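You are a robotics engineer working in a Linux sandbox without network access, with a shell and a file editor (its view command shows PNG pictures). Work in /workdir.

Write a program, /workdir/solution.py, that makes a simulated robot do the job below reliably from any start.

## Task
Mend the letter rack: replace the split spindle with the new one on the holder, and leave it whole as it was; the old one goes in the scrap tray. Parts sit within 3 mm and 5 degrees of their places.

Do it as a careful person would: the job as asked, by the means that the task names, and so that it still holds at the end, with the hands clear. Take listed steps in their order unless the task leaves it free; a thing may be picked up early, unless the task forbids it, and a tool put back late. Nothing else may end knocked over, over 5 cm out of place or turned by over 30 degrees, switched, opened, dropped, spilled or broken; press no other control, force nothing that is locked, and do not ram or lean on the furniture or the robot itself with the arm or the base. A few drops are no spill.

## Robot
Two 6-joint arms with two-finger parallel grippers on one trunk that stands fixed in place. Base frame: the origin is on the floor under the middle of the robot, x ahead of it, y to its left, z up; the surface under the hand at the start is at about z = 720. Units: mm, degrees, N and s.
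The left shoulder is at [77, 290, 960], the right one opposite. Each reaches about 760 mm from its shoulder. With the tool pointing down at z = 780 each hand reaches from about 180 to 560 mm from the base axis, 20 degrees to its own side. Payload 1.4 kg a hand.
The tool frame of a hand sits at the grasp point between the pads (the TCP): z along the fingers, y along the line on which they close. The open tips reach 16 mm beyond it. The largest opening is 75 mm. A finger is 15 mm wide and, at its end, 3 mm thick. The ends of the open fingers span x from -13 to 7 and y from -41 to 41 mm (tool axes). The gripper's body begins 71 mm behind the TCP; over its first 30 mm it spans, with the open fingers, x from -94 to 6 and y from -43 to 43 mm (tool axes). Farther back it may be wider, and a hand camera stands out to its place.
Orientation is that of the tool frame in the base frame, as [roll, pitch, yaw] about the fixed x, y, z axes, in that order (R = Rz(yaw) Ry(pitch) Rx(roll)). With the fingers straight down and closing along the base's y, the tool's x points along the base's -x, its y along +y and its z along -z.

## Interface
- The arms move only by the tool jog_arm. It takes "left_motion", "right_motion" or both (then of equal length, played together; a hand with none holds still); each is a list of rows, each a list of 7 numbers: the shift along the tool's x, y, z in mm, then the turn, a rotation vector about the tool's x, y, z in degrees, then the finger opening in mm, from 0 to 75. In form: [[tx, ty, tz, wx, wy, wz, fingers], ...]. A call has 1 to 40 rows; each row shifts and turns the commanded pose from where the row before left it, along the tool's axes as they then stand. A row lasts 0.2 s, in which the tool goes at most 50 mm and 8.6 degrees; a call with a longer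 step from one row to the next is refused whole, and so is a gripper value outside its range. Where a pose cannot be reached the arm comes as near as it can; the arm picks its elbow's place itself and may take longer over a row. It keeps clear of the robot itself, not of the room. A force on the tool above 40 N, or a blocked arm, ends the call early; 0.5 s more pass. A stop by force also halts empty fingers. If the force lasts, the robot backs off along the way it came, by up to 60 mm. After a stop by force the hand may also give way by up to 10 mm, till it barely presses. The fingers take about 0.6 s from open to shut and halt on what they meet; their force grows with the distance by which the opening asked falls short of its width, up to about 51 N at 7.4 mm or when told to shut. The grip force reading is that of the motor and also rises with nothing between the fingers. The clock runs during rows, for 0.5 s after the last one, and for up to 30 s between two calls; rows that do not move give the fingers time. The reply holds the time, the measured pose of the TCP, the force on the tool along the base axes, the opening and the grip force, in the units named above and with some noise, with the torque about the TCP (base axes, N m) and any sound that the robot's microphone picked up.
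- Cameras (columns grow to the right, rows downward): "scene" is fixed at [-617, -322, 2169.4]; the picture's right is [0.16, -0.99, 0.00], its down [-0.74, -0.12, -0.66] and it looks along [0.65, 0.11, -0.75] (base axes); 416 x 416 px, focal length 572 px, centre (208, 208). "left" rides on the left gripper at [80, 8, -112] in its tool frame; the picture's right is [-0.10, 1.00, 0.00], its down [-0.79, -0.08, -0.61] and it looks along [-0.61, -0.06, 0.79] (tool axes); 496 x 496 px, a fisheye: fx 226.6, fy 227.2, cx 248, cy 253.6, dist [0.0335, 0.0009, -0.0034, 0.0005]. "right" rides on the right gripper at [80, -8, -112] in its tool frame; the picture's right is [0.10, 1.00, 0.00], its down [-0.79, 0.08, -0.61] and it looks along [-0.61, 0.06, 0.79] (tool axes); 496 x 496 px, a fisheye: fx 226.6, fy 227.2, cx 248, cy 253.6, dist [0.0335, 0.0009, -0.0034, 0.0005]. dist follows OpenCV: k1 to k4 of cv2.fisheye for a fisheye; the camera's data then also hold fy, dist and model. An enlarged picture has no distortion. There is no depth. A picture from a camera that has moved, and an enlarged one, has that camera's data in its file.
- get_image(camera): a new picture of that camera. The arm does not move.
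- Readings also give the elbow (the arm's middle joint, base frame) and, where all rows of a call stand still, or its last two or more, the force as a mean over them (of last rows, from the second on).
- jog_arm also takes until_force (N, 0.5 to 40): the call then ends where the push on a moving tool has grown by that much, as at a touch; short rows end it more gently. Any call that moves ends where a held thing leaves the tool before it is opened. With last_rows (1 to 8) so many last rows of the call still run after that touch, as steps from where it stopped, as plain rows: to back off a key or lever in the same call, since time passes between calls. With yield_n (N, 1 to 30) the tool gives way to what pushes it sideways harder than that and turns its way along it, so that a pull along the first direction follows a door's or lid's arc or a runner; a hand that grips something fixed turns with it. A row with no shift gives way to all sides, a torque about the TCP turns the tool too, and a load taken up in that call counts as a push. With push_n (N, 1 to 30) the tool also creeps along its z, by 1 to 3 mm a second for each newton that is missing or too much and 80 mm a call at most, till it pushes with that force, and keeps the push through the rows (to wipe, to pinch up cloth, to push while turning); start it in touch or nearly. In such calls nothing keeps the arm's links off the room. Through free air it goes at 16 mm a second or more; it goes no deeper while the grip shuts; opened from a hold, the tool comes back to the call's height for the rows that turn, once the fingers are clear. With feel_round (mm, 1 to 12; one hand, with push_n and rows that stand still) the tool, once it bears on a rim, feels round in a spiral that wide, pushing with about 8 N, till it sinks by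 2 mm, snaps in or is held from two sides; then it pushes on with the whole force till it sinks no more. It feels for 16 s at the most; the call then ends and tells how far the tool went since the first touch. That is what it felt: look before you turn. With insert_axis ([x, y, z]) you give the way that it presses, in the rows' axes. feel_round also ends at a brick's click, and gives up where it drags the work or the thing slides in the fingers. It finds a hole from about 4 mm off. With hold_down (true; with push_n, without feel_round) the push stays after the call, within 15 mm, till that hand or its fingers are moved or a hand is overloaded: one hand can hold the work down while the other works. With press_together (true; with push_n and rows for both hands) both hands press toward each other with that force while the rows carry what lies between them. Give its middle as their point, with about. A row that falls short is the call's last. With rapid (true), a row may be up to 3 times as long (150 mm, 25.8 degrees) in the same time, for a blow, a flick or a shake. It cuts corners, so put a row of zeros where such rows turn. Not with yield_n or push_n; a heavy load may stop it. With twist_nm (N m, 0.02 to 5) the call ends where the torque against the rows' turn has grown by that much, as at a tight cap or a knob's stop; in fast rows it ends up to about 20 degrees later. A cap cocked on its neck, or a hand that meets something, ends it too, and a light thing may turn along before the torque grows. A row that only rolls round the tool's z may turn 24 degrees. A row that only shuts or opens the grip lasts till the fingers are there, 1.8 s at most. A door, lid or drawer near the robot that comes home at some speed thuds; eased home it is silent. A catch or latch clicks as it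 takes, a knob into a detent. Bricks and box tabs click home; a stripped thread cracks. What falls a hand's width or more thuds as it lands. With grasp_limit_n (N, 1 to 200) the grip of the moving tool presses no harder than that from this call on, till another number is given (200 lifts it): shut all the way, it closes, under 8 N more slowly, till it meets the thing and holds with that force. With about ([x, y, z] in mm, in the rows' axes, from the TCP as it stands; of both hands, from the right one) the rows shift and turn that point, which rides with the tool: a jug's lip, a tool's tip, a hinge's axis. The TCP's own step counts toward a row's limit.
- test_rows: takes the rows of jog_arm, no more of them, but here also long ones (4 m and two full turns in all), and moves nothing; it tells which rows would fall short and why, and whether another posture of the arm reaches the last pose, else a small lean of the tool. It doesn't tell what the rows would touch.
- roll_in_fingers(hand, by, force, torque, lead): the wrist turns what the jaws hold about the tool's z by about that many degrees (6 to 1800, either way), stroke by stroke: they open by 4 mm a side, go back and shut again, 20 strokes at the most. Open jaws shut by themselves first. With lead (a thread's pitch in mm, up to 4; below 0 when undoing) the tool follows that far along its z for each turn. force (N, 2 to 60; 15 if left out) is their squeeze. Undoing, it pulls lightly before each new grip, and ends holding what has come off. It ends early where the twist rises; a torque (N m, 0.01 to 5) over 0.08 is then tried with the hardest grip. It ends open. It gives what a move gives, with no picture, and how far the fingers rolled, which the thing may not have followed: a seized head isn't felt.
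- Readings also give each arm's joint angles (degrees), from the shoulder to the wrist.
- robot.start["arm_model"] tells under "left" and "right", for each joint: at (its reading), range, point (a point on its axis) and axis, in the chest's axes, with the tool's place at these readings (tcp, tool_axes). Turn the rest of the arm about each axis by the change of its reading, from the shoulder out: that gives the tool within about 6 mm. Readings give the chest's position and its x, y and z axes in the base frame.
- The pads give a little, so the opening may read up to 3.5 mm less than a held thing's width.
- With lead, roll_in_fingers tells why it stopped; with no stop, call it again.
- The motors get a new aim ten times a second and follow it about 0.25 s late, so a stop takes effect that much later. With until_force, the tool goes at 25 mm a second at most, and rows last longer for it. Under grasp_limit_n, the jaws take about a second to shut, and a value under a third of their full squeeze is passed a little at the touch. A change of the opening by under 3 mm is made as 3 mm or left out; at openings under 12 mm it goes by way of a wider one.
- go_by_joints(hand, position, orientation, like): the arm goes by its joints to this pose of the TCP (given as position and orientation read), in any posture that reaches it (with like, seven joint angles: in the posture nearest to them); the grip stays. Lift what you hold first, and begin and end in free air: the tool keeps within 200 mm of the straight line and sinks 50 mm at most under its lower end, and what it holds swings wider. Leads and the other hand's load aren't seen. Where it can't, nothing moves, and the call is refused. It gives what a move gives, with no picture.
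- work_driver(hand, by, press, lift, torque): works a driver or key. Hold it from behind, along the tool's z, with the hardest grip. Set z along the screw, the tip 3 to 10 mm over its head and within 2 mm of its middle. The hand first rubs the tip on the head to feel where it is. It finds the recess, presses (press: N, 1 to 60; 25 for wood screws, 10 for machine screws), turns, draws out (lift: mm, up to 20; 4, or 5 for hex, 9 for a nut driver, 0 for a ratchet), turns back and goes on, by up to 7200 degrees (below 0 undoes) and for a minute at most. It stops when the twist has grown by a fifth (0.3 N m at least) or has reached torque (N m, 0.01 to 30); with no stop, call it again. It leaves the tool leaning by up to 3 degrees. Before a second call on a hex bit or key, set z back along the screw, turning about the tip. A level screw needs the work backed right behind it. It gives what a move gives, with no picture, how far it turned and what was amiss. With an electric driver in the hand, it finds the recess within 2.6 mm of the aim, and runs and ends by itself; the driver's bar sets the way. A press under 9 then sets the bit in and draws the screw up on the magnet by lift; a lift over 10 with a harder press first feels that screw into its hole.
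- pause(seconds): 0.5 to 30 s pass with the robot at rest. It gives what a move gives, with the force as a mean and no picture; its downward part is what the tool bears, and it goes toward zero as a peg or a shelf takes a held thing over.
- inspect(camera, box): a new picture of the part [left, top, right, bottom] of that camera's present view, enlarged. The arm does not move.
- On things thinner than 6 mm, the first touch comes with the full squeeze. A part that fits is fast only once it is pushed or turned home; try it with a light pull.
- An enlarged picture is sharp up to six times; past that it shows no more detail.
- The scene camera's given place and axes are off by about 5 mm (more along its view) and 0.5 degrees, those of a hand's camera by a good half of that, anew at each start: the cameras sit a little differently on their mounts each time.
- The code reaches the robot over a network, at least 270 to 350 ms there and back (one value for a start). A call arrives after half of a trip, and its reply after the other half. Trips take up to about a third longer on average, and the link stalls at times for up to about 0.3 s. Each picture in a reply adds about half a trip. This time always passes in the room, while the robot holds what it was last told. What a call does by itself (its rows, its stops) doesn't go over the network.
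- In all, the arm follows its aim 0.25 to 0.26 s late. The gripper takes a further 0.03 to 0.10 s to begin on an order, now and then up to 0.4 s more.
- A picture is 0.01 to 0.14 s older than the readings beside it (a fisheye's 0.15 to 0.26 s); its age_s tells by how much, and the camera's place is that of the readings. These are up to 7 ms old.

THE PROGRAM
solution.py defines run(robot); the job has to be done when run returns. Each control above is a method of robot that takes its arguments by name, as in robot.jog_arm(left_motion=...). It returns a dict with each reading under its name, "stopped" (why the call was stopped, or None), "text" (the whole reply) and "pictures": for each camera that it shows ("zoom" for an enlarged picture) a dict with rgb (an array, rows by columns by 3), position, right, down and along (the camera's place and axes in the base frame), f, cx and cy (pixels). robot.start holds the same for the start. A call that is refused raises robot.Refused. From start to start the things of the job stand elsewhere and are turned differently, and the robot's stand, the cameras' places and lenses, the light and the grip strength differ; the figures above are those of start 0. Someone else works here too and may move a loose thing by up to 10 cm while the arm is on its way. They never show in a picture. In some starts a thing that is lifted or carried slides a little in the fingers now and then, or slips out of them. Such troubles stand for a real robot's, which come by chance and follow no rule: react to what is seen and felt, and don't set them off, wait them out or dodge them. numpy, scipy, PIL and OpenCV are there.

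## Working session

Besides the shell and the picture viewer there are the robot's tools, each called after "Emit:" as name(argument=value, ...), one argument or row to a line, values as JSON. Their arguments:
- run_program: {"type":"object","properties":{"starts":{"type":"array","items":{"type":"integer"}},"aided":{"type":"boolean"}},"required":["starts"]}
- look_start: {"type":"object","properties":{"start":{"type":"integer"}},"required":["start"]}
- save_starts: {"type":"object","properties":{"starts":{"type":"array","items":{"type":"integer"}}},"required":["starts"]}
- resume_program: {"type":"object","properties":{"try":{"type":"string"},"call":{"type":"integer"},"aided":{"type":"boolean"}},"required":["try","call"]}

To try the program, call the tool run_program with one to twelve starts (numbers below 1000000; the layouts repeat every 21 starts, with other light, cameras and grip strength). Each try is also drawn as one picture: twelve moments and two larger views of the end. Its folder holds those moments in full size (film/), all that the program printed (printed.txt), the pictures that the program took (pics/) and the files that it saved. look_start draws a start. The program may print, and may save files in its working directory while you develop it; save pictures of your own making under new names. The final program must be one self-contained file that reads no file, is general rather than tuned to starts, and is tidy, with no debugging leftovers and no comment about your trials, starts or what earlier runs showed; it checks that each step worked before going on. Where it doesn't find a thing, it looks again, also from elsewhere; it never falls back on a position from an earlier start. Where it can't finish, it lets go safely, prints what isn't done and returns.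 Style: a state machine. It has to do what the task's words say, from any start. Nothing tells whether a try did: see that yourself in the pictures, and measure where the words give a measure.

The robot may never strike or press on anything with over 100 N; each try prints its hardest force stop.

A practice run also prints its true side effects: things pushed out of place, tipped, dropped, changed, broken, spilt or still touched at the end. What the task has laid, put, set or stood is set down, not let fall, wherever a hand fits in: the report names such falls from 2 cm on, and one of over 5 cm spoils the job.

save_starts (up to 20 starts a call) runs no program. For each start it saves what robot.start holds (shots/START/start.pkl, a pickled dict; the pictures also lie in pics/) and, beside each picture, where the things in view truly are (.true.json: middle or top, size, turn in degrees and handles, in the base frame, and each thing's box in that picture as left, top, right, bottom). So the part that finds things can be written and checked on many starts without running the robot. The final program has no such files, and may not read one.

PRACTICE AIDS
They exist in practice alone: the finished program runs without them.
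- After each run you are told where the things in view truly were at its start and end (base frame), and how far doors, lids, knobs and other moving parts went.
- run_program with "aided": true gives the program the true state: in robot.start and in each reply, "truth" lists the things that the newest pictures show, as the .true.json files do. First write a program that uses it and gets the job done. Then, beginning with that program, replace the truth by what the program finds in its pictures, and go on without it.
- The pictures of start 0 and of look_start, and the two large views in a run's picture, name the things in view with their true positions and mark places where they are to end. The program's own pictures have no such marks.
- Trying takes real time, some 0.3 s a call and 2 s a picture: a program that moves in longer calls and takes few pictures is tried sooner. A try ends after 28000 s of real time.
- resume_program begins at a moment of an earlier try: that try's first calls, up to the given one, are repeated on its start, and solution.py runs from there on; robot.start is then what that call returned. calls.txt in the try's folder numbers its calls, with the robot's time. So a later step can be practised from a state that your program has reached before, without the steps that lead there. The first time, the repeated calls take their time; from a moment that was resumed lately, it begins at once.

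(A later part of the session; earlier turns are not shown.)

```bash
cd /workdir; cat src/90_job.py
```

```text
# ----------------------------------------------------------------------------
# The job, as a state machine
# ----------------------------------------------------------------------------

State = enum.Enum("State", "SURVEY SEEK PULL_FINIAL LIFT_RAIL PARK SCRAP FIT_SPINDLE FIT_RAIL FIT_FINIAL CHECK CLEAR")

MOST_STEPS = 60
MOST_FAILURES = 6
REGRASP_AFTER = 2  # failures after which a held part is set down and taken anew
SNUG, SEATED = 2.5, 4.5  # how high a part may stand in its seat, before and after a light push
NUDGES = [(0, 0), (0, 0), (0, 1.5), (0, -1.5), (1.5, 0), (-1.5, 0)]

# Points from above which to look: round the rack or the tray, in its frame, and all over the table.
ROUND_ABOUT = [(0, -130, 0), (0, 30, 0), (-160, -40, 0), (160, -40, 0), (0, 170, 0)]
ALL_OVER = flat_poses(grid((300, 550), (-300, 0, 300)), [0], TABLE_Z)[:, :3, 3]


class Job:
    def __init__(self, robot):
        self.world = World(robot)
        self.planner = Planner(self.world)
        self.motion = Motion(self.world, self.planner)
        self.fast = set(self.world.finials)
        self.checked, self.failures = False, 0

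    def run(self):
        for _ in range(MOST_STEPS):
            state, part = self.due()
            if state is State.CLEAR or self.failures > MOST_FAILURES:
                break
            print(state.name, part.name if part else "")
            trouble = self.attempt(getattr(self, state.name.lower()), part)
            if trouble:
                self.failures += (not isinstance(trouble, Moved)) + 2 * (state in (State.SURVEY, State.SEEK))
                self.attempt(self.back_off)
            elif state not in (State.SURVEY, State.SEEK, State.PARK):
                self.failures = 0
            self.planner.doubt = 0.5 * self.failures
        self.clear()

    def attempt(self, step, *arguments):
        """Runs a step. Returns what went wrong, if anything did."""
        try:
            step(*arguments)
        except (Trouble, self.world.robot.Refused) as trouble:
            print("  trouble:", trouble)
            return trouble
        return None

    def undone(self):
        """The states that the parts' places still call for, in their order, each with its part."""
        world, rack = self.world, self.world.rack
        out = [spindle for spindle in (world.new, *world.sound) if spindle.parent is not rack]
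        on = [finial for finial in world.finials if finial.parent is rack]
        steps = [(State.PULL_FINIAL, finial) for finial in on if out]
        if out and world.rail.parent is rack:
            steps += [(State.LIFT_RAIL, world.rail)]
        if world.split.parent is not world.tray:
            steps += [(State.SCRAP, world.split)]
        steps += [(State.FIT_SPINDLE, spindle) for spindle in out]
        if out or world.rail.parent is not rack:
            steps += [(State.FIT_RAIL, world.rail)]
        steps += [(State.FIT_FINIAL, finial) for finial in sorted(world.finials, key=lambda finial: not finial.hand)
                  if out or finial not in self.fast.intersection(on)]
        return steps + [(State.CHECK, None)] * (not self.checked)

    def due(self):
        """The next state, and the part that it deals with."""
        world = self.world
        steps = [(state, part) for state, part in self.undone() if part is None or part in world.things]
        state, part = steps[0] if steps else (State.CLEAR, None)
        if world.lost:
            state, part = State.SEEK, world.lost[0]
        if not world.mapped:
            state, part = State.SURVEY, None
        for hand in world.hands:
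            if hand.held and (hand.held is not part or self.failures == REGRASP_AFTER):
                return State.PARK, hand.held
        return state, part

    # The states

    def survey(self, _):
        """Looks from one place after another till the things are found. The job can go on without a leaflet."""
        world = self.world
        first = not any(hand.calibrated for hand in world.hands)
        for count, lookout in enumerate(LOOKOUTS):
            for hand in world.hands:
                self.motion.travel(hand, hand.lookout(*lookout))
                self.motion.fingers(hand, 0)
            world.survey()
            if count >= first and world.mapped:
                return
        world.things = [thing for thing in world.things if thing.known or thing is not world.leaflet]
        if not world.mapped:
            raise Trouble("not found: " + ", ".join(thing.name for thing in world.unmapped))

    def seek(self, part):
        """Looks for a lost part where it was last, round the rack and all over; makes sure from right above."""
        world = self.world
        for hand, point in self.vantages([part.middle, *apply(world.rack.world, ROUND_ABOUT), *ALL_OVER]):
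            world.look(hand, [])
            if world.recover(hand, part, around(point, 300)) and not part.parent:
                for hand, point in self.vantages([part.middle]):
                    part.known = False
                    world.look(hand, [])
                    world.recover(hand, part, around(point))
            if part.known:
                return
        if part is world.split:
            world.things.remove(part)
        raise Trouble(f"the {part.name} is not to be found")

    def pull_finial(self, finial):
        """One hand holds the rack down while the other pulls ever harder, till the finial comes off."""
        world, motion = self.world, self.motion
        plan = self.planner.pull(finial)
        if plan is None:
            raise Trouble("the hands cannot both reach the rack")
        hand, grasp, place, hold = plan
        helper = world.other(hand)
        motion.go_home(hand)
        self.approach(helper, world.rack, hold, 0, 12)
        if abs(motion.lower(helper, helper, world.rack.world @ hold)) > 7:
            raise Trouble("the fingertips missed the rail")
        holding = Push(helper, fingertip(helper.world), -1)
        self.approach(hand, finial, grasp, finial.opening(grasp), 22)
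        self.fast.discard(finial)
        self.grip(hand, finial, grasp)
        seat, pulling, heard = finial.world, Push(hand, PADS, 1), len(world.sounds)
        for force in np.arange(5, pulling.most, 2):
            motion.press({holding: leverage(place) * force + 2, pulling: force})
            if world.sounds[heard:] or finial.point[2] > seat[2, 3] + 10:
                break
        motion.ease(hand)
        if not world.sounds[heard:] and finial.point[2] < seat[2, 3] + 7:
            raise Trouble("the finial does not come off")
        self.draw_out(hand, seat, finial.depth + 8)
        motion.ease(helper)
        motion.straight(helper, raised(helper.world, 12))
        self.confirm(hand, [], apply(finial.world, finial.cloud))

    def lift_rail(self, rail):
        self.fetch(rail)

    def park(self, part):
        planned = self.planner.stopover(part.hand)
        if planned is None:
            raise Trouble(f"there is no place to set the {part.name} down")
        if self.deliver(part, None, planned)[0] > 15:
            raise Trouble(f"the {part.name} does not reach the table")
        self.release(part, None)

    def scrap(self, split):
        world = self.world
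        hand = self.fetch(split)
        if self.bring(split)[0] > 8:
            raise Trouble("the split spindle does not reach the tray's floor")
        self.let_go(hand).known = False
        self.motion.straight(hand, hover(hand.world))
        world.recover(hand, split, around(world.tray.point))
        if split.parent is not world.tray:
            raise Trouble("the split spindle is not to be seen in the tray")

    def fit_spindle(self, spindle):
        self.insert(spindle)
        self.release(spindle, self.world.rack)

    def fit_rail(self, rail):
        self.insert(rail)
        self.release(rail, self.world.rack)

    def fit_finial(self, finial):
        """Sets a finial on its post, and presses ever harder till it clicks."""
        heard = len(self.world.sounds)
        hand = self.insert(finial)
        pressing = Push(hand, PADS, -1)
        for force in np.arange(7, pressing.most, 2.5):
            self.motion.press({pressing: force})
            if any("snap" in sound or "click" in sound for sound in self.world.sounds[heard:]):
                self.fast.add(finial)
                break
        self.release(finial, self.world.rack)
        if finial not in self.fast:
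            raise Trouble("the finial does not click on")

    def check(self, _):
        """Looks from one place after another till each part has been seen in its place."""
        world = self.world
        for host in (world.tray, world.rack):
            unseen = world.group(host)[1:]
            for hand, _ in self.vantages([host.point] * (host is world.tray) + [*apply(host.world, ROUND_ABOUT)]):
                fit = world.look(hand, [host], apply(host.world, host.cloud))
                unseen = [part for part in unseen if fit.share(part) < SEEN]
                if not unseen:
                    break
            for part in unseen:
                part.ride_on(None)
                part.known = False
            if unseen:
                raise Trouble("not seen in its place: " + ", ".join(part.name for part in unseen))
        self.checked = True

    def clear(self):
        """Sets down what the hands still hold, takes them away and tells how the job stands."""
        for hand in self.world.hands:
            if hand.held:
                self.attempt(self.park, hand.held)
            if hand.held:
                self.attempt(self.abandon, hand)
        for hand in self.world.hands:
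            self.attempt(self.motion.go_home, hand)
        left = [state.name + (f" ({part.name})" if part else "") for state, part in self.undone()]
        print("Not done: " + ", ".join(left) if left else "The letter rack is mended.")

    # Their steps

    def back_off(self):
        """Stops pushing, and lets go of what has not come out of its seat."""
        for hand in sorted(self.world.hands, key=lambda hand: not hand.held):
            self.motion.ease(hand)
            if hand.held and hand.held.origin:
                origin = hand.held.origin
                self.let_go(hand).sit(*origin)

    def abandon(self, hand):
        """Lowers the held part where it is till it rests on something, and leaves it there."""
        self.motion.lower(hand, hand, raised(hand.world, TABLE_Z - hand.point[2]))
        self.let_go(hand)

    def vantages(self, points):
        """Brings a camera over one point after another, and yields the hand that carries it with the point."""
        for point in points:
            hand, lookout = self.planner.overlook(point) or (None, None)
            if hand:
                self.motion.go_home(self.world.other(hand))
                self.motion.travel(hand, lookout)
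                self.motion.fingers(hand, 0)
                yield hand, point

    def confirm(self, hand, things, points=None):
        """Looks, and makes sure that the things are where they are taken to be."""
        fit = self.world.look(hand, things, points)
        for thing in things:
            if max(fit.share(thing), fit.share(*self.world.group(thing.root))) < DOUBTFUL:
                thing.root.known = thing is hand.held
                raise Trouble(f"the {thing.name} is not to be seen where it was")

    def approach(self, hand, thing, local, opening, height):
        """Brings an empty hand to some height above a pose on a thing, looking on the way."""
        planned = thing.world @ local
        self.motion.travel(hand, hover(planned))
        self.motion.fingers(hand, opening)
        self.confirm(hand, [thing])
        if effort(planned, thing.world @ local) > 0.7:
            raise Moved(f"the {thing.root.name} has moved")
        self.motion.straight(hand, raised(thing.world @ local, height))
        self.confirm(hand, [thing], apply(thing.world @ local, [PADS]))
        if effort(planned, thing.world @ local) > 0.7:
            raise Moved(f"the {thing.root.name} has moved")
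        self.motion.settle(hand, hand, thing.world @ local, level=False)

    def grip(self, hand, part, grasp):
        self.motion.straight(hand, raised(part.world @ grasp, 2))
        self.motion.settle(hand, hand, part.world @ grasp)
        opening = hand.opening
        self.motion.fingers(hand, 0)
        if not LEAST_GAP < hand.gap < part.width(grasp) + 2.5:
            self.motion.fingers(hand, opening)
            part.known = part.parent is not None
            raise Trouble(f"the fingers missed the {part.name}")
        part.origin = part.parent, part.local
        hand.hold(part)

    def draw_out(self, hand, start, height):
        self.motion.lift(hand, start, height)
        hand.held.origin = None

    def fetch(self, part):
        """Takes a part, unless a hand holds it already, so that it can be brought to its destination."""
        if part.hand:
            return part.hand
        plan = self.planner.transfer(part)
        if plan is None:
            raise Trouble(f"no hand can take the {part.name}")
        hand, grasp = plan
        self.motion.go_home(self.world.other(hand))
        self.approach(hand, part, grasp, part.opening(grasp), 22)
        host, start = part.parent, part.world
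        self.grip(hand, part, grasp)
        self.draw_out(hand, start, part.depth + 6 if host else 6)
        self.confirm(hand, [host] if host else [], apply(part.world, part.cloud))
        return hand

    def bring(self, part):
        """Delivers the held part to its destination, or parks it to be taken in another way."""
        places = self.planner.destination(part)
        planned = self.planner.set_down(part.hand, places)
        if planned is None:
            self.park(part)
            raise Trouble(f"the {part.name} cannot be brought to its place as it is held")
        return self.deliver(part, places.host, planned)

    def deliver(self, part, host, planned):
        """Brings the held part down on a place in a host or on the table. Returns its height, and the place."""
        hand, motion = part.hand, self.motion
        goal = planned @ hand.grasp
        place = Frame(planned)
        place.ride_on(host)
        things = [part, host] if host else []
        motion.travel(hand, hover(goal, hand.load))
        self.confirm(hand, things)
        if effort(goal, place.world @ hand.grasp) > 0.7:
            raise Moved(f"the {part.name} or its place has moved")
        motion.straight(hand, raised(place.world, part.depth + 12) @ hand.grasp)
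        self.confirm(hand, things, apply(part.world, part.cloud))
        motion.settle(hand, part, place.world, level=False)
        return motion.lower(hand, part, place.world), place

    def insert(self, part):
        """Brings a part into its seat. If it catches, lifts it, looks again and tries a little to the side."""
        world, motion = self.world, self.motion
        hand = self.fetch(part)
        height, place = self.bring(part)
        for nudge in NUDGES:
            if height > SNUG:
                motion.press({Push(hand, PADS, -1): 4})
                motion.ease(hand)
                height = motion.lower(hand, part, place.world)
            if abs(height) <= SEATED:
                return hand
            motion.lift(hand, place.world, max(height, 0) + 5)
            self.confirm(hand, [part, world.rack], apply(part.world, part.cloud))
            goal = shifted(place.world, world.rack.world[:3, :2] @ nudge)
            motion.settle(hand, part, goal, level=False)
            height = motion.lower(hand, part, goal)
        raise Trouble(f"the {part.name} stops {height:.0f} mm from its seat")

    def let_go(self, hand):
        self.motion.ease(hand)
        opening, part = hand.held.opening(hand.grasp), hand.let_go()
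        self.motion.fingers(hand, opening)
        return part

    def release(self, part, host):
        """Lets go of a part that rests in its seat or on the table, and sees that it stays there."""
        hand, part.spread, part.fallen = part.hand, FLAT, False
        self.let_go(hand).sit(host, self.world.seats[part] if host else part.settled(part.world))
        self.motion.straight(hand, raised(hand.world, 35))
        self.confirm(hand, [part], apply(part.world, part.cloud))


def run(robot):
    Job(robot).run()
```

```bash
cd /workdir; cat src/65_world.py src/70_plan.py
```

```text
# ----------------------------------------------------------------------------
# What the robot knows of the table and the things on it
# ----------------------------------------------------------------------------

TABLE_AREA = ((120, 1000), (-650, 650))
DOUBTFUL, SEEN, SURE = 0.3, 0.5, 0.65


class Table:
    """The places at which pictures have shown the bare table top."""

    CELL = 10

    def __init__(self):
        xs, ys = (np.arange(a, b, self.CELL) for a, b in TABLE_AREA)
        self.cells = flat_poses(grid(xs, ys), [0], TABLE_Z)[:, :3, 3]
        self.bare = np.zeros((len(xs), len(ys)), np.uint8)

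    def add(self, view):
        pixels = view.pixels(self.cells)
        seen = view.inside(pixels) & (norm(self.cells - view.camera.point) < 700)
        columns, rows = pixels[seen].round().astype(int).T
        self.bare.reshape(-1)[seen] |= view.shares[rows, columns, TABLE] > 0.7

    def room(self, points):
        """How far the bare top reaches round each point."""
        bare = cv2.medianBlur(self.bare, 3)
        room = cv2.distanceTransform(np.pad(bare[1:-1, 1:-1], 1), cv2.DIST_L2, 5) * self.CELL
        index = ((points[..., :2] - self.cells[0, :2]) / self.CELL).round().astype(int)
        index = np.clip(index, 0, np.array(room.shape) - 1)
        return room[index[..., 0], index[..., 1]]

    def bears(self, point):
        """Whether a point lies well within the outline of the largest bare patch."""
        _, labels, sizes, _ = cv2.connectedComponentsWithStats(cv2.medianBlur(self.bare, 3))
        sides = ConvexHull(self.cells[labels.ravel() == 1 + sizes[1:, cv2.CC_STAT_AREA].argmax(), :2]).equations
        return (sides @ [*point[:2], 1]).max() < -15


def around(point, reach=150):
    return [(value - reach, value + reach) for value in point[:2]]


class World:
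    def __init__(self, robot):
        self.robot = robot
        self.hands = [Hand(robot.start, name) for name in SIDES]
        self.table, self.beam = Table(), make_beam()
        self.rack, self.holder, self.tray, self.leaflet = make_rack(), make_holder(), make_tray(), make_leaflet()
        self.rail, self.finials = make_rail(), [make_finial(), make_finial()]
        self.split, self.new = make_spindle("split spindle", WORN), make_spindle("new spindle", PALE)
        self.sound = [make_spindle("spindle", PALE), make_spindle("spindle", PALE)]
        self.new.sit(self.holder, pose([0, 0, HOLDER_FOOT]))
        self.seats = {self.rail: pose([0, 0, RAIL_FOOT])}
        for finial, x in zip(self.finials, (-POST_X, POST_X)):
            self.seats[finial] = pose([x, 0, FINIAL_FOOT])
        for spindle, x in zip([self.split, *self.sound], (0, -PITCH, PITCH)):
            self.seats[spindle] = pose([x, 0, SPINDLE_FOOT])
        for part, seat in self.seats.items():
            part.sit(self.rack, seat)
        self.things = [self.rack, self.holder, self.tray, self.leaflet, self.new, *self.seats]
        self.seats[self.new] = self.seats[self.split]
        self.greyness = {x: 0.0 for x in (0, -PITCH, PITCH)}
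        self.sounds = []

    @property
    def mapped(self):
        return not self.unmapped and all(hand.calibrated for hand in self.hands)

    @property
    def unmapped(self):
        """The things, parts aside, whose places are not known."""
        return [thing for thing in self.things if not thing.known and not isinstance(thing, Part)]

    @property
    def lost(self):
        return [thing for thing in self.things if not thing.known and isinstance(thing, Part)]

    def other(self, hand):
        return self.hands[1 - self.hands.index(hand)]

    def group(self, thing):
        """A thing and what sits in it."""
        return [thing] + [other for other in self.things if other.parent is thing]

    def known(self, without=()):
        return [thing for thing in self.things if thing.root.known and thing not in without]

    def obstacles(self, without=None):
        return [self.beam] + self.known([without])

    def covers(self, bodies):
        """What may hide the bodies from a camera."""
        return [body for hand in self.hands for body in hand.bodies] + self.known(bodies)

    def take(self, reply):
        """Takes over the readings and sounds of a reply."""
        for hand in self.hands:
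            if hand.name + "_position" in reply:
                hand.take(reply)
        self.sounds += re.findall(r"heard: (.*)", reply["text"])
        return reply

    def picture(self, hand):
        return View(self.take(self.robot.get_image(camera=hand.name))["pictures"][hand.name], hand.camera)

    def close_up(self, hand, points):
        """An enlarged picture of some points and 25 mm round them."""
        pixels = hand.lens.pixels(points)
        low, high = pixels.min(0), pixels.max(0)
        margin = 25 * hand.lens.focal[0] / norm(points - hand.camera.point).min()
        half = int(np.clip((high - low).max() / 2 + margin, 42, 130))
        middle = np.clip((low + high) / 2, half, hand.lens.size - half).astype(int)
        reply = self.robot.inspect(camera=hand.name, box=np.r_[middle - half, middle + half].tolist())
        return View(self.take(reply)["pictures"]["zoom"], hand.camera)

    def _merit(self, fit, bodies):
        """The confirmed share of some bodies' outlines. The rail's holes add to it: they tell which way up it is."""
        if self.rail is not bodies[0] or not fit.edges:
            return fit.share(*bodies)
        view = fit.edges[0].view
        face = 12 * (apply(inverse(self.rail.world), view.camera.point)[2] > 6)
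        points = [[(x + step, 0, face) for x in PITCH * np.arange(-2, 3)] for step in (-8, 0, 8)]
        before, holes, after = view.sample(view.pixels(apply(self.rail.world, points)))[..., 0] + 5
        return fit.share(self.rail) + max(0, 0.8 - np.median(holes / np.minimum(before, after)))

    def _try_poses(self, view, frame, bodies, poses, spread, least=0):
        """(merit, fit, pose) for those poses of a frame near which a picture confirms bodies, the best first."""
        before, found = frame.local, []
        for frame.local in poses:
            fit = Fit({frame: spread}).follow([view], bodies, self.covers(bodies), np.clip(bodies[0].size / 15, 4, 12))
            (confirmed, shown), merit = fit.support(*bodies), self._merit(fit, bodies)
            if confirmed >= least and merit > DOUBTFUL:
                found.append(((merit - 0.4) * shown, merit, fit, frame.local))
        frame.local = before
        return [item[1:] for item in sorted(found, key=lambda item: -item[0])]

    def _floor(self, point):
        """The thing whose floor lies under a point, and that floor's height; or None and 0."""
        for host in (self.tray, self.rack, self.holder):
            low, high = host.solids[0].cloud.min(0), host.solids[0].cloud.max(0)
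            if host.known and (np.abs(apply(inverse(host.world), point) - (low + high) / 2) < (high - low) / 2)[:2].all():
                return host, high[2]
        return None, 0.0

    def _on_floor(self, view, part, T):
        """A part's pose, moved along the line of sight onto the floor that it shows against."""
        middle, height = apply(T, part.centre), apply(T, part.cloud)[:, 2].min() - TABLE_Z
        sight = (view.camera.point - middle) / (view.camera.point - middle)[2]
        return shifted(T, sight * (self._floor(middle + (10 - height) * sight)[1] - height))

    def _free_seats(self, part):
        """(host, seat) for the seats that a part belongs in and no other part has taken."""
        seats = [(self.rack, self.seats[part])] + [(self.holder, pose([0, 0, HOLDER_FOOT]))] * (part is self.new)
        return [(host, seat) for host, seat in seats
                if host.known and not any(np.allclose(other.local, seat) for other in self.group(host)[1:])]

    def locate(self, hand, view, thing, area, spread=(10, 10, 0, 0, 0, 8), guesses=()):
        """Searches a picture for a loose thing. If a close-up confirms it, moves it there."""
        group = self.group(thing)
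        search = Search(view, group, self.covers(group))
        poses = [T for rest, period in thing.rests for T in search.find(rest, period, area)]
        if isinstance(thing, Part):
            poses = [self._on_floor(view, thing, T) for T in poses if self.table.bears(apply(T, thing.centre))]
        poses = [T for _, _, T in self._try_poses(view, thing, group, [*poses, *guesses], spread)]
        while poses:
            near = [norm(apply(T, thing.centre) - apply(poses[0], thing.centre)) < thing.size for T in poses]
            close = self.close_up(hand, apply(poses[0], thing.cloud))
            for merit, fit, T in self._try_poses(close, thing, group, itertools.compress(poses, near), spread, 20)[:1]:
                if merit > SEEN:
                    thing.local = T
                    return fit
            poses = [T for T, tried in zip(poses, near) if not tried]
        return None

    def _guesses(self, part):
        """Poses in which a lost part would not stand out from the table: in or on a seat, or in the letter slot."""
        seats = [shifted(host.world @ seat, height * UP)
                 for host, seat in self._free_seats(part) for height in (0, part.depth)]
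        spots = self.rack.world @ flat_poses(grid((-75, -60, -45, -30, -15, 15, 30, 45, 60, 75), (19, 27, 36, 45)), [0], BASE_TOP)
        return seats + [spot @ rest for spot in spots for rest, _ in part.rests if part is self.rail]

    def recover(self, hand, part, area):
        """Searches a new picture for a lost part: resting on a floor, in a seat, or else askew."""
        part.ride_on(None)
        view, found = self.picture(hand), []
        for spread, favour in (((10, 10, 3, 0, 0, 8), 0.2), ((10, 10, 5, 6, 6, 8), 0.0)):
            fit = self.locate(hand, view, part, area, spread, self._guesses(part))
            found += [(self._merit(fit, [part]) + favour, favour > 0, part.local)] if fit else []
            if found and found[0][0] > SURE + favour:
                break
        part.known = part.fallen = bool(found)
        if found:
            _, level, part.local = max(found, key=lambda item: item[0])
            resting, part.spread = self._on_floor(view, part, part.local), ASKEW
            if level and abs(resting[2, 3] - part.point[2]) < 7:
                part.local, part.spread = resting, FLAT
            for host, seat in self._free_seats(part):
                if lean(part.world) < 6 and norm(part.point - apply(host.world, seat[:3, 3])) < 6:
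                    part.sit(host, seat)
            if part is self.split and self._floor(part.middle)[0] is self.tray:
                part.ride_on(self.tray)
        return part.known

    def _find_in_fingers(self, hand, view, so_far):
        """Tries which way a held part has slid or swung between the pads."""
        slides = [pose([x, 0, z]) for x, z in grid((-6, 0, 6), (-6, 0, 6))]
        swings = [turned([0, angle, 0]) for angle in (-60, -45, -30, -20, -10, 10, 20, 30, 45, 60)]
        poses = [pose(PADS) @ change @ pose(-np.array(PADS)) @ hand.grip.local for change in slides + swings]
        for merit, _, T in self._try_poses(view, hand.grip, [hand.held], poses, (4, 1, 4, 2, 8, 2))[:1]:
            if merit > max(SEEN, so_far + 0.2):
                hand.grip.local = T

    def survey(self):
        """Calibrates the hands on the rack, maps the table and searches it for what is not yet known."""
        views = {hand: self.picture(hand) for hand in self.hands}
        rack, place = self.rack, self.rack.local
        fits = {hand: self.locate(hand, view, rack, TABLE_AREA, (15, 15, 15, 4, 4, 8))
                for hand, view in views.items()}
        seeing = [hand for hand in self.hands if fits[hand]]
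        if not seeing:
            return
        if rack.known and norm(rack.point - place[:3, 3]) < 20:
            rack.local, spread = place, (3, 3, 0, 0, 0, 2)
        else:
            rack.sit(None, flat_poses([rack.point[:2]], [heading(rack.world[:3, 0])], TABLE_Z)[0])
            spread = (50, 50, 0, 0, 0, 20)
        fit = Fit({rack: spread, **{hand: hand.spread for hand in seeing}})
        fit.match([edges for hand in seeing for edges in fits[hand].edges])
        for hand in seeing:
            hand.calibrated = True
            self.table.add(views[hand])
            for thing in self.unmapped:
                thing.known = bool(self.locate(hand, views[hand], thing, TABLE_AREA))

    def _align(self, hand, views, reach):
        free = {thing: thing.spread for thing in self.known([self.leaflet]) if thing.parent is None}
        free[hand] = hand.spread
        if hand.held:
            free[hand.grip] = (2, 1, 2, 2, 5, 2)
        bodies = self.known([self.leaflet])
        fit = Fit(free).follow(views[:1], bodies, self.covers(bodies), reach)
        return fit.follow(views, bodies, self.covers(bodies), 2.5) if views[1:] else fit

    def _doubtful(self, fit, wanted):
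        """The loose things that a fit should have confirmed and has not."""
        loose = [thing for thing in self.known([self.leaflet]) if thing.parent is None]
        limits = {thing: (5, SEEN) if thing in wanted else (25, DOUBTFUL / 2) for thing in loose}
        return [thing for thing, (shown, share) in limits.items()
                if fit.support(*self.group(thing))[1] > shown and fit.share(*self.group(thing)) < share]

    def look(self, hand, wanted, points=None):
        """Corrects the hand and the things in its view, and searches for those that have moved."""
        views = [self.picture(hand)] + ([] if points is None else [self.close_up(hand, points)])
        wanted = [thing.root for thing in wanted]
        fit = self._align(hand, views, 8)
        for reach in (4, 16):
            if set(self._doubtful(fit, wanted)) & set(wanted):
                confirmed = fit.support(*self.things)[0]
                fit.undo()
                other = self._align(hand, views, reach)
                fit = other if other.support(*self.things)[0] > confirmed else fit
                fit.redo()
        doubtful = self._doubtful(fit, wanted)
        held = fit.share(hand.held) if hand.held else 1.0
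        if doubtful or held < SURE:
            moved = [thing for root in doubtful for thing in self.group(root)]
            if fit.share(*self.known([hand.held, *moved])) < SEEN:
                fit.undo()
            if held < SURE:
                self._find_in_fingers(hand, views[-1], held)
            fits = [self.locate(hand, views[0], thing, around(thing.point)) for thing in doubtful]
            close_ups = [found.edges[0].view for found in fits if found]
            fit = self._align(hand, views + close_ups, 3 if close_ups else 8)
        self.table.add(views[0])
        if self.split.parent is self.rack and fit.share(self.rack) > SEEN:
            self._tell_spindles(views[0])
        return fit

    def _tell_spindles(self, view):
        """Takes the spindle that has looked the most weathered so far for the split one."""
        spindles = [self.split, *self.sound]
        for spindle in spindles:
            pixels = view.pixels(apply(spindle.world, np.outer(np.arange(14, 82, 3), UP)))
            shown = view.inside(pixels) & (view.cast([spindle, *self.covers([spindle])], pixels)[1] == 0)
            shares = colour_shares(view.sample(pixels[None]))[0, shown]
            self.greyness[spindle.local[0, 3]] += (shares[:, WORN] - 1.5 * shares[:, PALE]).sum()
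        for spindle, x in zip(spindles, sorted(self.greyness, key=self.greyness.get, reverse=True)):
            self.seats[spindle] = pose([x, 0, SPINDLE_FOOT])
            spindle.sit(self.rack, self.seats[spindle])
        self.seats[self.new] = self.seats[self.split]


# ----------------------------------------------------------------------------
# Planning: which hand goes where, how it is turned, and by which way
# ----------------------------------------------------------------------------

HOVER_Z = TABLE_Z + 135
AMPLE = 20.0
FLOOR = TABLE_Z - 3  # the fingertips may brush the table


class Trouble(Exception):
    """A step cannot be done as planned."""


class Moved(Trouble):
    """A thing is no longer where the plan needs it."""


class Places:
    """Poses at which a part may be set down in a host or on the table, every way round, with their costs."""

    def __init__(self, part, host, poses, costs):
        self.host = host
        self.poses = (poses[:, None] @ part.symmetries).reshape(-1, 4, 4)
        self.costs = np.repeat(costs, len(part.symmetries)).astype(float)


def clearance(spheres, obstacles):
    """For each set of spheres, its least distance from the table and the obstacles, up to AMPLE."""
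    centres, radii = spheres
    gaps = np.minimum(centres[..., 2] - FLOOR, AMPLE + radii)
    for thing in obstacles:
        reach = thing.size / 2 + thing.margin + AMPLE
        near = norm(centres - thing.middle) < reach + radii
        if near.any():
            gaps[near] = np.minimum(gaps[near], thing.distance(centres[near]) - thing.margin)
    return (gaps - radii).min(-1)


def separation(spheres, others):
    """For each set of spheres, its least distance from one other set."""
    centres, radii = spheres
    gaps = (cdist(centres.reshape(-1, 3), others[0]) - others[1]).min(1)
    return (gaps.reshape(centres.shape[:-1]) - radii).min(-1)


def raised(poses, heights):
    poses = poses.copy()
    poses[..., 2, 3] += heights
    return poses


def hover(poses, load=NO_LOAD, least=35.0):
    """The poses lifted till the fingertips and a load pass over everything."""
    lowest = apply(poses, np.r_[load, [(0, 0, 20)]])[..., 2].min(-1)
    return raised(poses, np.maximum(HOVER_Z - lowest, least))


def scarce(amount, least, enough):
    """A cost that is nothing for enough, 2 for the least that will do, and infinite below that."""
    return np.where(amount < least, np.inf, 2 * (np.maximum(enough - amount, 0) / (enough - least)) ** 2)


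def firmness(force):
    """The cost of having only so much force for a finial's catch."""
    return 3 * scarce(force, 12, 28)


def fingertip(poses):
    """The point of the shut fingertips, in the tool frame, that touches a level face."""
    down = np.clip(-5 * poses[..., 2, :3], -1, 1)
    return down * [5.6, 2.8, 0] + [0.8, 0, 16]


def leverage(hold_x):
    """How many times harder than the pull a hand must press on the rail, hold_x towards that post."""
    return (POST_X + RACK_END) / (hold_x + RACK_END)


class Planner:
    def __init__(self, world):
        self.world = world
        self.hands = world.hands
        self.rng = np.random.default_rng(0)
        self.doubt = 0.0

    def rank(self, hand, poses, costs, part=None, grasp=None, count=1, other_at=None):
        """Costs and indices of the best few poses that the hand can come down to from above, to take or leave
        a part. The other hand is taken to be at home, or at other_at."""
        load, opening = (part.seen_from(grasp), part.opening(grasp)) if part else (NO_LOAD, 0)
        tool = tool_spheres(opening, hand.arm.side)
        costs = costs + self.doubt * self.rng.random(len(poses))
        costs += scarce(poses[:, 2, :3] @ hand.camera.local[:3, 3], -120, 40)
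        costs[(poses[:, 2] @ np.c_[tool[:, :3], np.ones(len(tool))].T - tool[:, 3]).min(1) < FLOOR] = np.inf
        order = np.flatnonzero(np.isfinite(costs))
        costs[order] += scarce(hand.room(poses[order]), 5, 15) + scarce(hand.room(hover(poses[order], load)), 3, 8)
        order = np.argsort(costs)[:min(np.isfinite(costs).sum(), 3000)]
        obstacles, other, found = self.world.obstacles(part), self.world.other(hand), []
        beside = other.spheres(other.home if other_at is None else other_at, other.gap)
        for begin in range(0, len(order), 50):
            batch = order[begin:begin + 50]
            if len(found) == count and costs[batch[0]] > found[-1][0]:
                break
            stages = np.array([poses[batch], raised(poses[batch], 15), hover(poses[batch], load)])
            spheres = hand.spheres(stages, opening)
            gaps = clearance(spheres, obstacles)
            total = costs[batch] + scarce(gaps[0], 1, 4) / 4 + scarce(gaps[1:].min(0), 1, 6) / 2
            total += scarce(separation((spheres[0][::2], spheres[1]), beside).min(0), 8, 30)
            found = sorted(found + [item for item in zip(total, batch) if np.isfinite(item[0])])[:count]
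        return found

    def place(self, hand, part, grasp, places, other_at=None):
        """The cost and the pose of the best of a part's places; or None."""
        poses = places.poses @ grasp
        costs = places.costs + scarce(-np.abs(poses[:, 2, 1]), -0.85, -0.5)
        if places.host and part in self.world.finials:
            costs += np.minimum(firmness(hand.arm.strength(poses, -1)), 8)
        found = self.rank(hand, poses, costs, part, grasp, other_at=other_at)
        return (found[0][0], places.poses[found[0][1]]) if found else None

    def set_down(self, hand, places):
        """The best of some places for the held part, as the hands stand now; or None."""
        placing = self.place(hand, hand.held, hand.grasp, places, self.world.other(hand).world)
        return placing and placing[1]

    def parking(self, part):
        """Places for a part on the bare table, away from its edges and other things, best before the rack."""
        poses, costs = part.laid(flat_poses(grid(range(200, 700, 25), range(-500, 501, 25)), [0], TABLE_Z))
        points = apply(poses, part.spheres[:, :3])
        apart = np.min([thing.distance(points).min(-1) - thing.margin for thing in self.world.known([part])], 0)
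        costs += scarce(self.world.table.room(points).min(-1), 25, 70) + scarce(apart, 30, 80)
        away = (points.mean(1) - part.middle) * [1, 1, 0]
        costs += norm(away) / 300 + 0.5 * (1 + unit(away) @ self.world.rack.world[:3, 1])
        best = np.argsort(costs)[:min(np.isfinite(costs).sum(), 100000 // len(part.symmetries))]
        places = Places(part, None, poses[best], costs[best])
        places.costs += turn_between(places.poses, part.world) / 120
        return places

    def destination(self, part):
        """The places at which a part is to end: the split spindle in the tray, with at least one end on its
        floor; any other part in its seat, the way round that it was if it can."""
        tray, rack = self.world.tray, self.world.rack
        if part is self.world.split:
            spots = tray.world @ flat_poses(grid((-22, 0, 22), (-8, 8)), (0, 15), TRAY_FLOOR)
            return Places(part, tray, *part.laid(spots))
        places = Places(part, rack, (rack.world @ self.world.seats[part])[None], [0])
        places.costs += 3 * (part.symmetries[:, part.axis, part.axis] < 0)
        return places

    def stopover(self, hand):
        """Where to park the held part so that it can be taken on from there, or else anywhere; or None."""
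        part = hand.held
        places, goal = self.parking(part), self.destination(part)
        ends = np.outer([-60, 60], np.eye(3)[part.axis]) + part.centre
        first = T = self.set_down(hand, places)
        for _ in range(20):
            if T is None or self.carry(part, part.settled(T), goal):
                break
            places.costs[norm(apply(places.poses, ends) - apply(T, ends)).max(-1) < 70] = np.inf
            T = self.set_down(hand, places)
        return first if T is None else T

    def picks(self, part, T, count=1):
        """(cost, hand, grasp) for the ways to take a part that lies in a pose, the best first."""
        options = []
        for hand, (cost, grasp) in itertools.product(self.hands, part.grasps):
            found = self.rank(hand, T @ part.symmetries @ grasp, cost, part, grasp, count)
            options += [(total, hand, part.symmetries[index] @ grasp) for total, index in found]
        return sorted(options, key=lambda option: option[0])

    def carry(self, part, T, places):
        """The best hand and grasp for bringing a part from a pose to one of some places; or None."""
        best, plan = np.inf, None
        for cost, hand, grasp in self.picks(part, T):
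            if cost + places.costs.min(initial=np.inf) >= best:
                break
            placing = self.place(hand, part, grasp, places)
            if placing and cost + placing[0] < best:
                best, plan = cost + placing[0], (hand, grasp)
        return plan

    def transfer(self, part):
        """The hand and grasp for bringing a part to its destination, or else to a stopover; or None."""
        return self.carry(part, part.world, self.destination(part)) or self.carry(part, part.world, self.parking(part))

    def _holds(self, hand, side):
        """Costs, places along the rail and poses for pressing the rack down with shut fingertips."""
        rack = self.world.rack.world
        turns = np.array([pose(rotation=hand_rotation(azimuth, tilt, roll)) for azimuth in range(0, 360, 15)
                          for tilt in range(10, 75, 12) for roll in range(-90, 91, 45)])
        turns[:, :3, 3] = -(turns[:, :3, :3] @ fingertip(turns)[..., None])[..., 0]
        places = np.repeat(PITCH * np.array([1.5, 0.5, -0.5]), len(turns))
        poses = np.tile(turns, (3, 1, 1))
        poses[:, :3, 3] += apply(rack, np.outer(side * places, [1, 0, 0]) + RAIL_TOP * UP)
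        angles = hand.arm.solve(poses)[0]
        lead = hand.arm.give(angles, [0, 0, 16], -14 * UP) * leverage(places)[:, None]
        costs = (norm(lead) / 20) ** 2 + (angles[:, 5] / 120) ** 2
        costs += firmness(hand.arm.strength(poses, -1) / leverage(places))
        found = self.rank(hand, raised(poses, 5), costs, count=500)
        order = [index for _, index in found]
        return np.array([cost for cost, _ in found]), places[order], poses[order]

    def pull(self, finial):
        """The pulling hand with its pose on the finial, and the holding hand's place and pose on the rack."""
        side = np.sign(finial.local[0, 3])
        holds = {hand: self._holds(self.world.other(hand), side) for hand in self.hands}
        spheres = {hand: self.world.other(hand).spheres(holds[hand][2], 0) for hand in self.hands}
        best, plan, parking = np.inf, None, self.parking(finial)
        for cost, hand, grasp in self.picks(finial, finial.world, count=4):
            T = finial.world @ grasp
            cost += firmness(hand.arm.strength(T, 1)) + hand.arm.give(hand.arm.solve(T)[0], PADS, UP)[3] ** 2 * 4
            costs, places, poses = holds[hand]
            worth = np.flatnonzero(cost + costs < best)
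            if not len(worth):
                continue
            centres, radii = spheres[hand]
            gaps = [separation((centres[worth], radii), hand.spheres(stage, finial.opening(grasp)))
                    for stage in (T, raised(T, 20), hover(T))]
            total = cost + costs[worth] + scarce(np.min(gaps, axis=0), 3, 15)
            if total.min() < best and self.place(hand, finial, grasp, parking):
                index = worth[total.argmin()]
                best = total.min()
                plan = hand, grasp, places[index], inverse(self.world.rack.world) @ poses[index]
        return plan

    def overlook(self, point):
        """A hand, and a pose from which its camera looks down on a point; or None."""
        stances = list(itertools.product(range(-120, 121, 30), (0, 15, 30), (40, 130, 220)))
        eyes = np.array([pose([*point[:2], TABLE_Z + 300]) @ turned([0, 0, azimuth])
                         @ pose([-back, 0, 0], hand_rotation(0, tilt)) for azimuth, tilt, back in stances])
        _, tilts, backs = np.transpose(stances)
        costs = backs / 50 + np.abs(np.degrees(np.arctan2(backs, 300)) - tilts - 10) / 15
        options = []
        for hand in self.hands:
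            poses = eyes @ pose(-hand.camera.local[:3, 3])
            options += [(cost, hand, poses[index]) for cost, index in self.rank(hand, poses, costs)]
        return min(options, key=lambda option: option[0])[1:] if options else None

    def _sweep(self, hand, A, B):
        """Poses from A to B by evenly turning joints, without a dip."""
        poses = hand.arm.forward(np.linspace(*hand.arm.solve(np.array([A, B]))[0], 50))
        poses[:, 2, 3] = np.maximum(poses[:, 2, 3], np.linspace(A[2, 3], B[2, 3], 50))
        return poses

    def route(self, hand, goal):
        """Legs that lead a hand up, and over everything to a pose; or None."""
        other = self.world.other(hand)
        beside, obstacles = other.spheres(other.world, other.gap, True), self.world.obstacles(hand.held)
        rise = line(hand.world, hover(hand.world, hand.load, 0.0), 50)
        rise = rise[:max(np.cumprod(hand.room(rise) > min(2, hand.room(hand.world) - 0.5)).sum(), 1)]
        top = rise[-1]
        apart = separation(hand.spheres(rise, hand.gap, True), beside)
        for wanted, vias, lift in itertools.product((12, 4, 4 - 4 * self.doubt), ([], [hand.home]), (0, 40, 90)):
            if apart.min() < min(wanted, apart[0] - 3):
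                continue
            stops = [top, raised(top, lift), *vias, raised(goal, lift), goal]
            legs = [self._sweep(hand, A, B) for A, B in zip(stops, stops[1:])]
            path = np.concatenate(legs)
            spheres = hand.spheres(path, hand.gap, True)
            gaps = np.minimum(clearance(spheres, obstacles), separation(spheres, beside))
            room = hand.room(path)
            if gaps.min() >= min(wanted, gaps[0] - 2, gaps[-1] - 2) and room.min() >= min(1, room[0] - 1):
                return [rise] + legs
        return None
```

```bash
cd /workdir; cat src/80_motion.py src/60_hand.py; cat dev/x_drop.py; cat dev/s.sh dev/d.sh
```

```text
# ----------------------------------------------------------------------------
# Moving the soft arms
# ----------------------------------------------------------------------------

LASTING_LEAD = 55.0  # mm by which a command may lead its hand when a call ends


def effort(A, B):
    """How many rows the steps from poses A to poses B take at full pace."""
    return np.maximum(norm(B[..., :3, 3] - A[..., :3, 3]) / 40, turn_between(A, B) / 7.5)


class Push:
    """A hand's push on what it touches now: at a point of the tool, upwards (way 1) or downwards (way -1)."""

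    def __init__(self, hand, point, way):
        self.hand, self.force = hand, 0.0
        self.angles = hand.arm.solve(hand.read)[0]
        self.origin = hand.read @ inverse(hand.arm.forward(self.angles))
        self.lead = hand.arm.give(self.angles + hand.errors, point, way * UP)
        self.most = hand.arm.strength(hand.read, way)
        self.softness = norm((self.commands([1.0])[0] - hand.read)[:3, 3])

    def commands(self, forces):
        return self.origin @ self.hand.arm.forward(self.angles + np.outer(np.minimum(forces, self.most), self.lead))


class Motion:
    def __init__(self, world, planner):
        self.world, self.planner = world, planner

    def _jog(self, steps):
        """Leads each of some hands' commands through its poses, one to a row."""
        rows = {hand.name + "_motion": hand.rows(poses) for hand, poses in steps.items()}
        reply = self.world.take(self.world.robot.jog_arm(**rows))
        halted = reply["stopped"] or ("out of reach" in reply["text"] and "a pose is out of reach")
        if halted:
            self.world.take(self.world.robot.pause(seconds=1))
        for hand in self.world.hands:
            if "now the measured one" in reply["text"] or (halted and hand in steps):
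                hand.command = hand.read
            elif hand in steps:
                hand.command = steps[hand][-1]
        for hand in self.world.hands:
            if hand.held and hand.gap < LEAST_GAP:
                part = hand.let_go()
                part.known = False
                raise Trouble(f"the {part.name} slipped out")
        if halted:
            raise Trouble(halted)

    def play(self, hand, commands, still=0):
        """Leads a hand's command through some poses, and then rests for some rows."""
        steps = [hand.command]
        for command in commands:
            steps += list(line(steps[-1], command, 1 + int(effort(steps[-1], command))))
        steps = steps[1:] + steps[-1:] * still
        room = hand.arm.solve(np.array([hand.command, *steps]))[1]
        if room.min() < min(1.0, room[0] - 0.5):
            raise Trouble("a pose is out of reach")
        for begin in range(0, len(steps), 40):
            self._jog({hand: steps[begin:begin + 40]})

    def fingers(self, hand, opening):
        if hand.opening != opening:
            hand.opening = opening
            self.play(hand, [], still=4)

    def glide(self, hand, path, pace=0.6):
        """Follows a path of closely spaced poses, setting off and arriving gently."""
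        run = np.r_[0, np.cumsum(effort(path[:-1], path[1:]))]
        if run[-1] > 0.05:
            parts = np.linspace(0, 1, 3 + int(run[-1] / pace))[1:]
            spots = np.interp(parts ** 2 * (3 - 2 * parts) * run[-1], run, np.arange(len(path)))
            index = np.minimum(spots.astype(int), len(path) - 2)
            poses = [between(path[k], path[k + 1], spot - k) for k, spot in zip(index, spots)]
            self.play(hand, hand.commands(np.array(poses)))

    def straight(self, hand, goal):
        self.glide(hand, line(hand.world, goal, 50), pace=0.3)

    def travel(self, hand, goal):
        """Goes up and over to a pose. If the other hand bars the way, that one goes home first."""
        other = self.world.other(hand)
        legs = self.planner.route(hand, goal)
        if legs is None:
            self._follow(other, self.planner.route(other, other.home))
            legs = self.planner.route(hand, goal)
        self._follow(hand, legs)

    def _follow(self, hand, legs):
        if legs is None:
            raise Trouble(f"there is no free way for the {hand.name} hand")
        for leg in legs:
            self.glide(hand, leg, pace=0.45 if hand.held else 0.6)
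        hand.command = between(hand.command, hand.read, 1 / 3)

    def go_home(self, hand):
        if effort(hand.world, hand.home) > 1:
            self.travel(hand, hand.home)

    def steer(self, hand, frame, goal, rise=None):
        """One step of a frame of the hand towards a pose; with rise, to above or below it."""
        shift = 0.7 * (goal[:3, 3] - frame.point)
        if rise is not None:
            shift[2] = rise
        turn = rotvec(goal @ inverse(frame.world))
        turn *= 0.6 * (norm(turn) > 0.5)
        self.play(hand, [pose(frame.point + shift) @ turned(turn) @ pose(-frame.point) @ hand.command])

    def settle(self, hand, frame, goal, level=True):
        """Brings a frame of the hand to a pose; with level false, only to above or below it."""
        for _ in range(8):
            off = goal[:3, 3] - frame.point
            if norm(off * [1, 1, 0.6 * level]) < 0.7 and turn_between(goal, frame.world) < 0.9:
                break
            self.steer(hand, frame, goal, None if level else 0.0)

    def lower(self, hand, frame, goal):
        """Lowers a frame of the hand towards a pose till it meets something. Returns its height above it."""
        free_lag = hand.lag + 4
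        while hand.lag < free_lag + 5 and frame.point[2] > goal[2, 3] - 8:
            before = frame.point[2]
            self.steer(hand, frame, goal if hand.lag < free_lag + 3 else frame.world, -2.5)
            if frame.point[2] < before - 1.5:
                free_lag = hand.lag
        return frame.point[2] - goal[2, 3]

    def lift(self, hand, start, height):
        """Draws the held part straight up to some height above a pose."""
        while hand.held.point[2] < start[2, 3] + height:
            if hand.lag < -25:
                raise Trouble(f"the {hand.held.name} is stuck")
            self.steer(hand, hand.held, start, 3.5)

    def press(self, forces):
        """Raises some pushes together to their forces for a moment, then eases them to what can last."""
        lead = max(push.softness * min(force, push.most) for push, force in forces.items())
        count, lasting = 3 + int(lead / 25), min(1.0, LASTING_LEAD / lead)
        steps = {}
        for push, force in forces.items():
            ramps = [np.linspace(push.force, force, count)[1:], [force] * 2]
            ramps += [np.linspace(force, lasting * force, count)[1:]] if lasting < 1 else []
            steps[push.hand], push.force = push.commands(np.concatenate(ramps)), lasting * force
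        self._jog(steps)

    def ease(self, hand):
        """Stops pushing."""
        self.play(hand, line(hand.command, hand.read, 1 + int(5 * effort(hand.command, hand.read))), still=1)


# ----------------------------------------------------------------------------
# A hand: where it truly is, what it holds and what it has been told
# ----------------------------------------------------------------------------

PADS = (-2, 0, 8)
LEAST_GAP = 3.0
NO_LOAD = np.zeros((0, 3))

# Where the left hand overlooks the table from: x, y and azimuth. The right hand mirrors it.
LOOKOUTS = [(320, 140, 0), (300, 320, 0), (420, 110, -25), (300, 300, 30), (230, 120, -10)]
LOOKOUT_Z = 1060

# Spheres round an arm, as blends of its elbow, two wrist joints and wrist motor, with their radii.
ARM_SPHERES = np.array([(1, 0, 0, 0, 60), (0.75, 0.25, 0, 0, 65), (0.5, 0.5, 0, 0, 58), (0.25, 0.75, 0, 0, 50),
                        (0, 1, 0, 0, 48), (0, 0, 1, 0, 44), (0, 0, 0, 1, 46)])


class Hand(Frame):
    """The true tool frame: the readings, corrected by joint errors that the pictures reveal."""

    def __init__(self, start, name):
        super().__init__()
        self.name = name
        self.arm = Arm(start, name)
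        self.errors, self.calibrated = np.zeros(6), False
        self.mount = Frame(None, self)
        self.grip = Frame(pose(PADS), self)
        self.held = None
        self.fingers = [Body("finger", finger_solids(side), None, self) for side in (1, -1)]
        self.palm = Body("palm", palm_solids(), None, self)
        self.take(start)
        self.command, self.opening = self.read, 75
        self.camera = Frame(inverse(self.read) @ picture_pose(start["pictures"][name]), self.mount)
        self.lens = View(start["pictures"][name], self.camera)
        Fit({self.mount: (3, 3, 3, 0, 0, 0)}).follow([self.lens], self.fingers, [self.palm], 6)
        self.home = self.lookout(*LOOKOUTS[1])

    def lookout(self, x, y, azimuth):
        return pose([x, y * self.arm.side, LOOKOUT_Z], hand_rotation(azimuth * self.arm.side, 30))

    def take(self, reply):
        """Takes over the readings of a reply."""
        rotation = Rotation.from_euler("xyz", reply[self.name + "_orientation"], degrees=True)
        self.read = pose(reply[self.name + "_position"], rotation.as_matrix())
        self.angles = np.array(reply[self.name + "_joint angles"])[JOINTS]
        self.gap = reply[self.name + "_finger_gap"]
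        for side, finger in zip((1, -1), self.fingers):
            finger.local = pose([0, side * self.gap / 2, 0])
        self._origin = self.read @ inverse(self.arm.forward(self.angles))
        self.adjust(self.errors, 0.0)

    def state(self):
        return self.errors

    def adjust(self, state, change):
        self.errors = state + change
        self.local = self._origin @ self.arm.forward(self.angles + self.errors)

    @property
    def spread(self):
        """How far each joint's error may be off, in degrees."""
        return [0.7] * 6 if self.calibrated else [1.2, 0.8, 0.8, 2.0, 2.5, 2.5]

    @property
    def bodies(self):
        return [*self.fingers, self.palm]

    @property
    def grasp(self):
        """The hand's pose in the frame of the held part."""
        return inverse(self.held.world) @ self.world

    @property
    def load(self):
        """The outermost points of the held part, in the tool frame."""
        return self.held.seen_from(self.grasp) if self.held else NO_LOAD

    @property
    def lag(self):
        """How far the hand stands above its command."""
        return self.read[2, 3] - self.command[2, 3]

    def spheres(self, poses, opening, loaded=False):
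        """Centres and radii of spheres that fill the hand and arm at each pose."""
        own = tool_spheres(round(opening), self.arm.side)
        if loaded and self.held:
            own = np.r_[own, np.c_[apply(inverse(self.grasp), self.held.spheres[:, :3]), self.held.spheres[:, 3]]]
        arm = ARM_SPHERES[:, :4] @ self.arm.solve(poses)[2]
        return np.concatenate([apply(poses, own[:, :3]), arm], -2), np.r_[own[:, 3], ARM_SPHERES[:, 4]]

    def hold(self, part):
        self.held, part.hand = part, self
        self.grip.local = pose(PADS)
        part.ride_on(self.grip)

    def let_go(self):
        part, self.held = self.held, None
        part.hand = None
        part.ride_on(None)
        return part

    def commands(self, poses):
        """The commands that bring the hand truly to the poses."""
        return self.arm.forward(self.arm.solve(poses, self.errors)[0].clip(*(self.arm.limits + [1.5, -1.5]).T))

    def room(self, poses):
        """The least room that the poses leave to a joint's end."""
        return self.arm.solve(poses, self.errors)[1]

    def rows(self, commands):
        """Rows of jog_arm that lead through the commanded poses."""
        steps = [inverse(a) @ b for a, b in zip([self.command, *commands], commands)]
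        return [[*step[:3, 3].tolist(), *rotvec(step).tolist(), float(self.opening)] for step in steps]




# ---- dev: artificial drops, by opening the fingers for a moment while a part is carried
DROP = dict(rng=None, due={}, count=0)
DROP_P = {'finial': 0.22, 'rail': 0.3, 'split spindle': 0.2, 'new spindle': 0.3}
DROP_MOST = 2
_old_hold = Hand.hold
def _hold(hand, part):
    _old_hold(hand, part)
    if DROP['rng'] is None: DROP['rng'] = np.random.default_rng(int(abs(hand.read[:3, 3]).sum() * 1000) % 99991)
    rng = DROP['rng']; DROP['due'].pop(hand, None)
    if DROP['count'] < DROP_MOST and rng.random() < DROP_P.get(part.name, 0):
        DROP['due'][hand] = dict(z=hand.read[2, 3] + 50, rows=int(rng.uniform(5, 15)), armed=False)
Hand.hold = _hold
_old_rows = Hand.rows
def _rows(hand, commands):
    rows = _old_rows(hand, commands); d = DROP['due'].get(hand)
    if d and hand.held:
        for k, c in enumerate(commands):
            d['armed'] |= c[2, 3] > d['z']
            d['rows'] -= d['armed']
            if d['rows'] <= 0:
                rows += [[0, 0, 0, 0, 0, 0, 0.0] for _ in range(min(40, k + 8) - len(rows))]
                if len(rows) < k + 8: break
                for r in rows[k:k + 3]: r[6] = hand.gap + 10
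                print('  trouble: (injected drop of the %s at %s, in rack %s)' % (hand.held.name, (c @ inverse(hand.grasp))[:3, 3].round(), apply(inverse(DROP['world'].rack.world), (c @ inverse(hand.grasp))[:3, 3]).round()))
                DROP['count'] += 1; del DROP['due'][hand]
                break
        else: d['rows'] -= 4 * d['armed']
    return rows
Hand.rows = _rows
_old_init = World.__init__
def _init(w, robot):
    _old_init(w, robot); DROP['world'] = w
World.__init__ = _init
#!/bin/bash
# s.sh RUN : one-line-per-state summary of each try of a run
cd /workdir; python3 - "$@" <<'P'
import sys,glob,re
for d in sorted(glob.glob('runs/%s_start*'%sys.argv[1]),key=lambda d:int(d.split('start')[1])):
    if sys.argv[2:] and d.split('start')[1] not in sys.argv[2:]:continue
    out=[];last=None;n=0
    for l in open(d+'/diag.txt'):
        l=l.rstrip();m=re.match(r' +#(\d+)',l);n=m[1] if m else n
        if re.match(r'[A-Z_]+ ',l) and not l.startswith('    '):
            w=l.split();out.append(w[0].replace('_FINIAL','F').replace('_SPINDLE','S').replace('_RAIL','R').lower())
        elif 'trouble' in l:out.append('\n   !!#%s%s\n  '%(n,l[10:110]))
        elif 'heard' in l or 'stopped' in l or 'reach' in l:last=re.findall(r"'(.*?)'",l);last=[x.replace('heard: ','')[:60] for x in last if 'so far' not in x];out.append('<%s>'%','.join(last))
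        elif ' push ' in l and last:out.append(l.split()[3]+'N');last=None
        elif ' lower ' in l:out.append('[%s]'%l.split()[2])
        elif l.startswith(('calls','Traceback','CRASH')) or 'Error' in l:out.append(l)
        if ' push ' not in l and 'heard' not in l:last=None
    print(d.split('/')[1],' '.join(out))
P
#!/bin/bash
# d.sh START [RUN] : diagnostics of the newest try at a start
cd /workdir; d=$(ls -d runs/${2:-*}_start$1 | tail -1); echo $d; sed 's/  */ /g; s/\[ /[/g; s/ \]/]/g; s/array(\([^)]*\))/\1/g; s/-0\. /0 /g' $d/diag.txt
```

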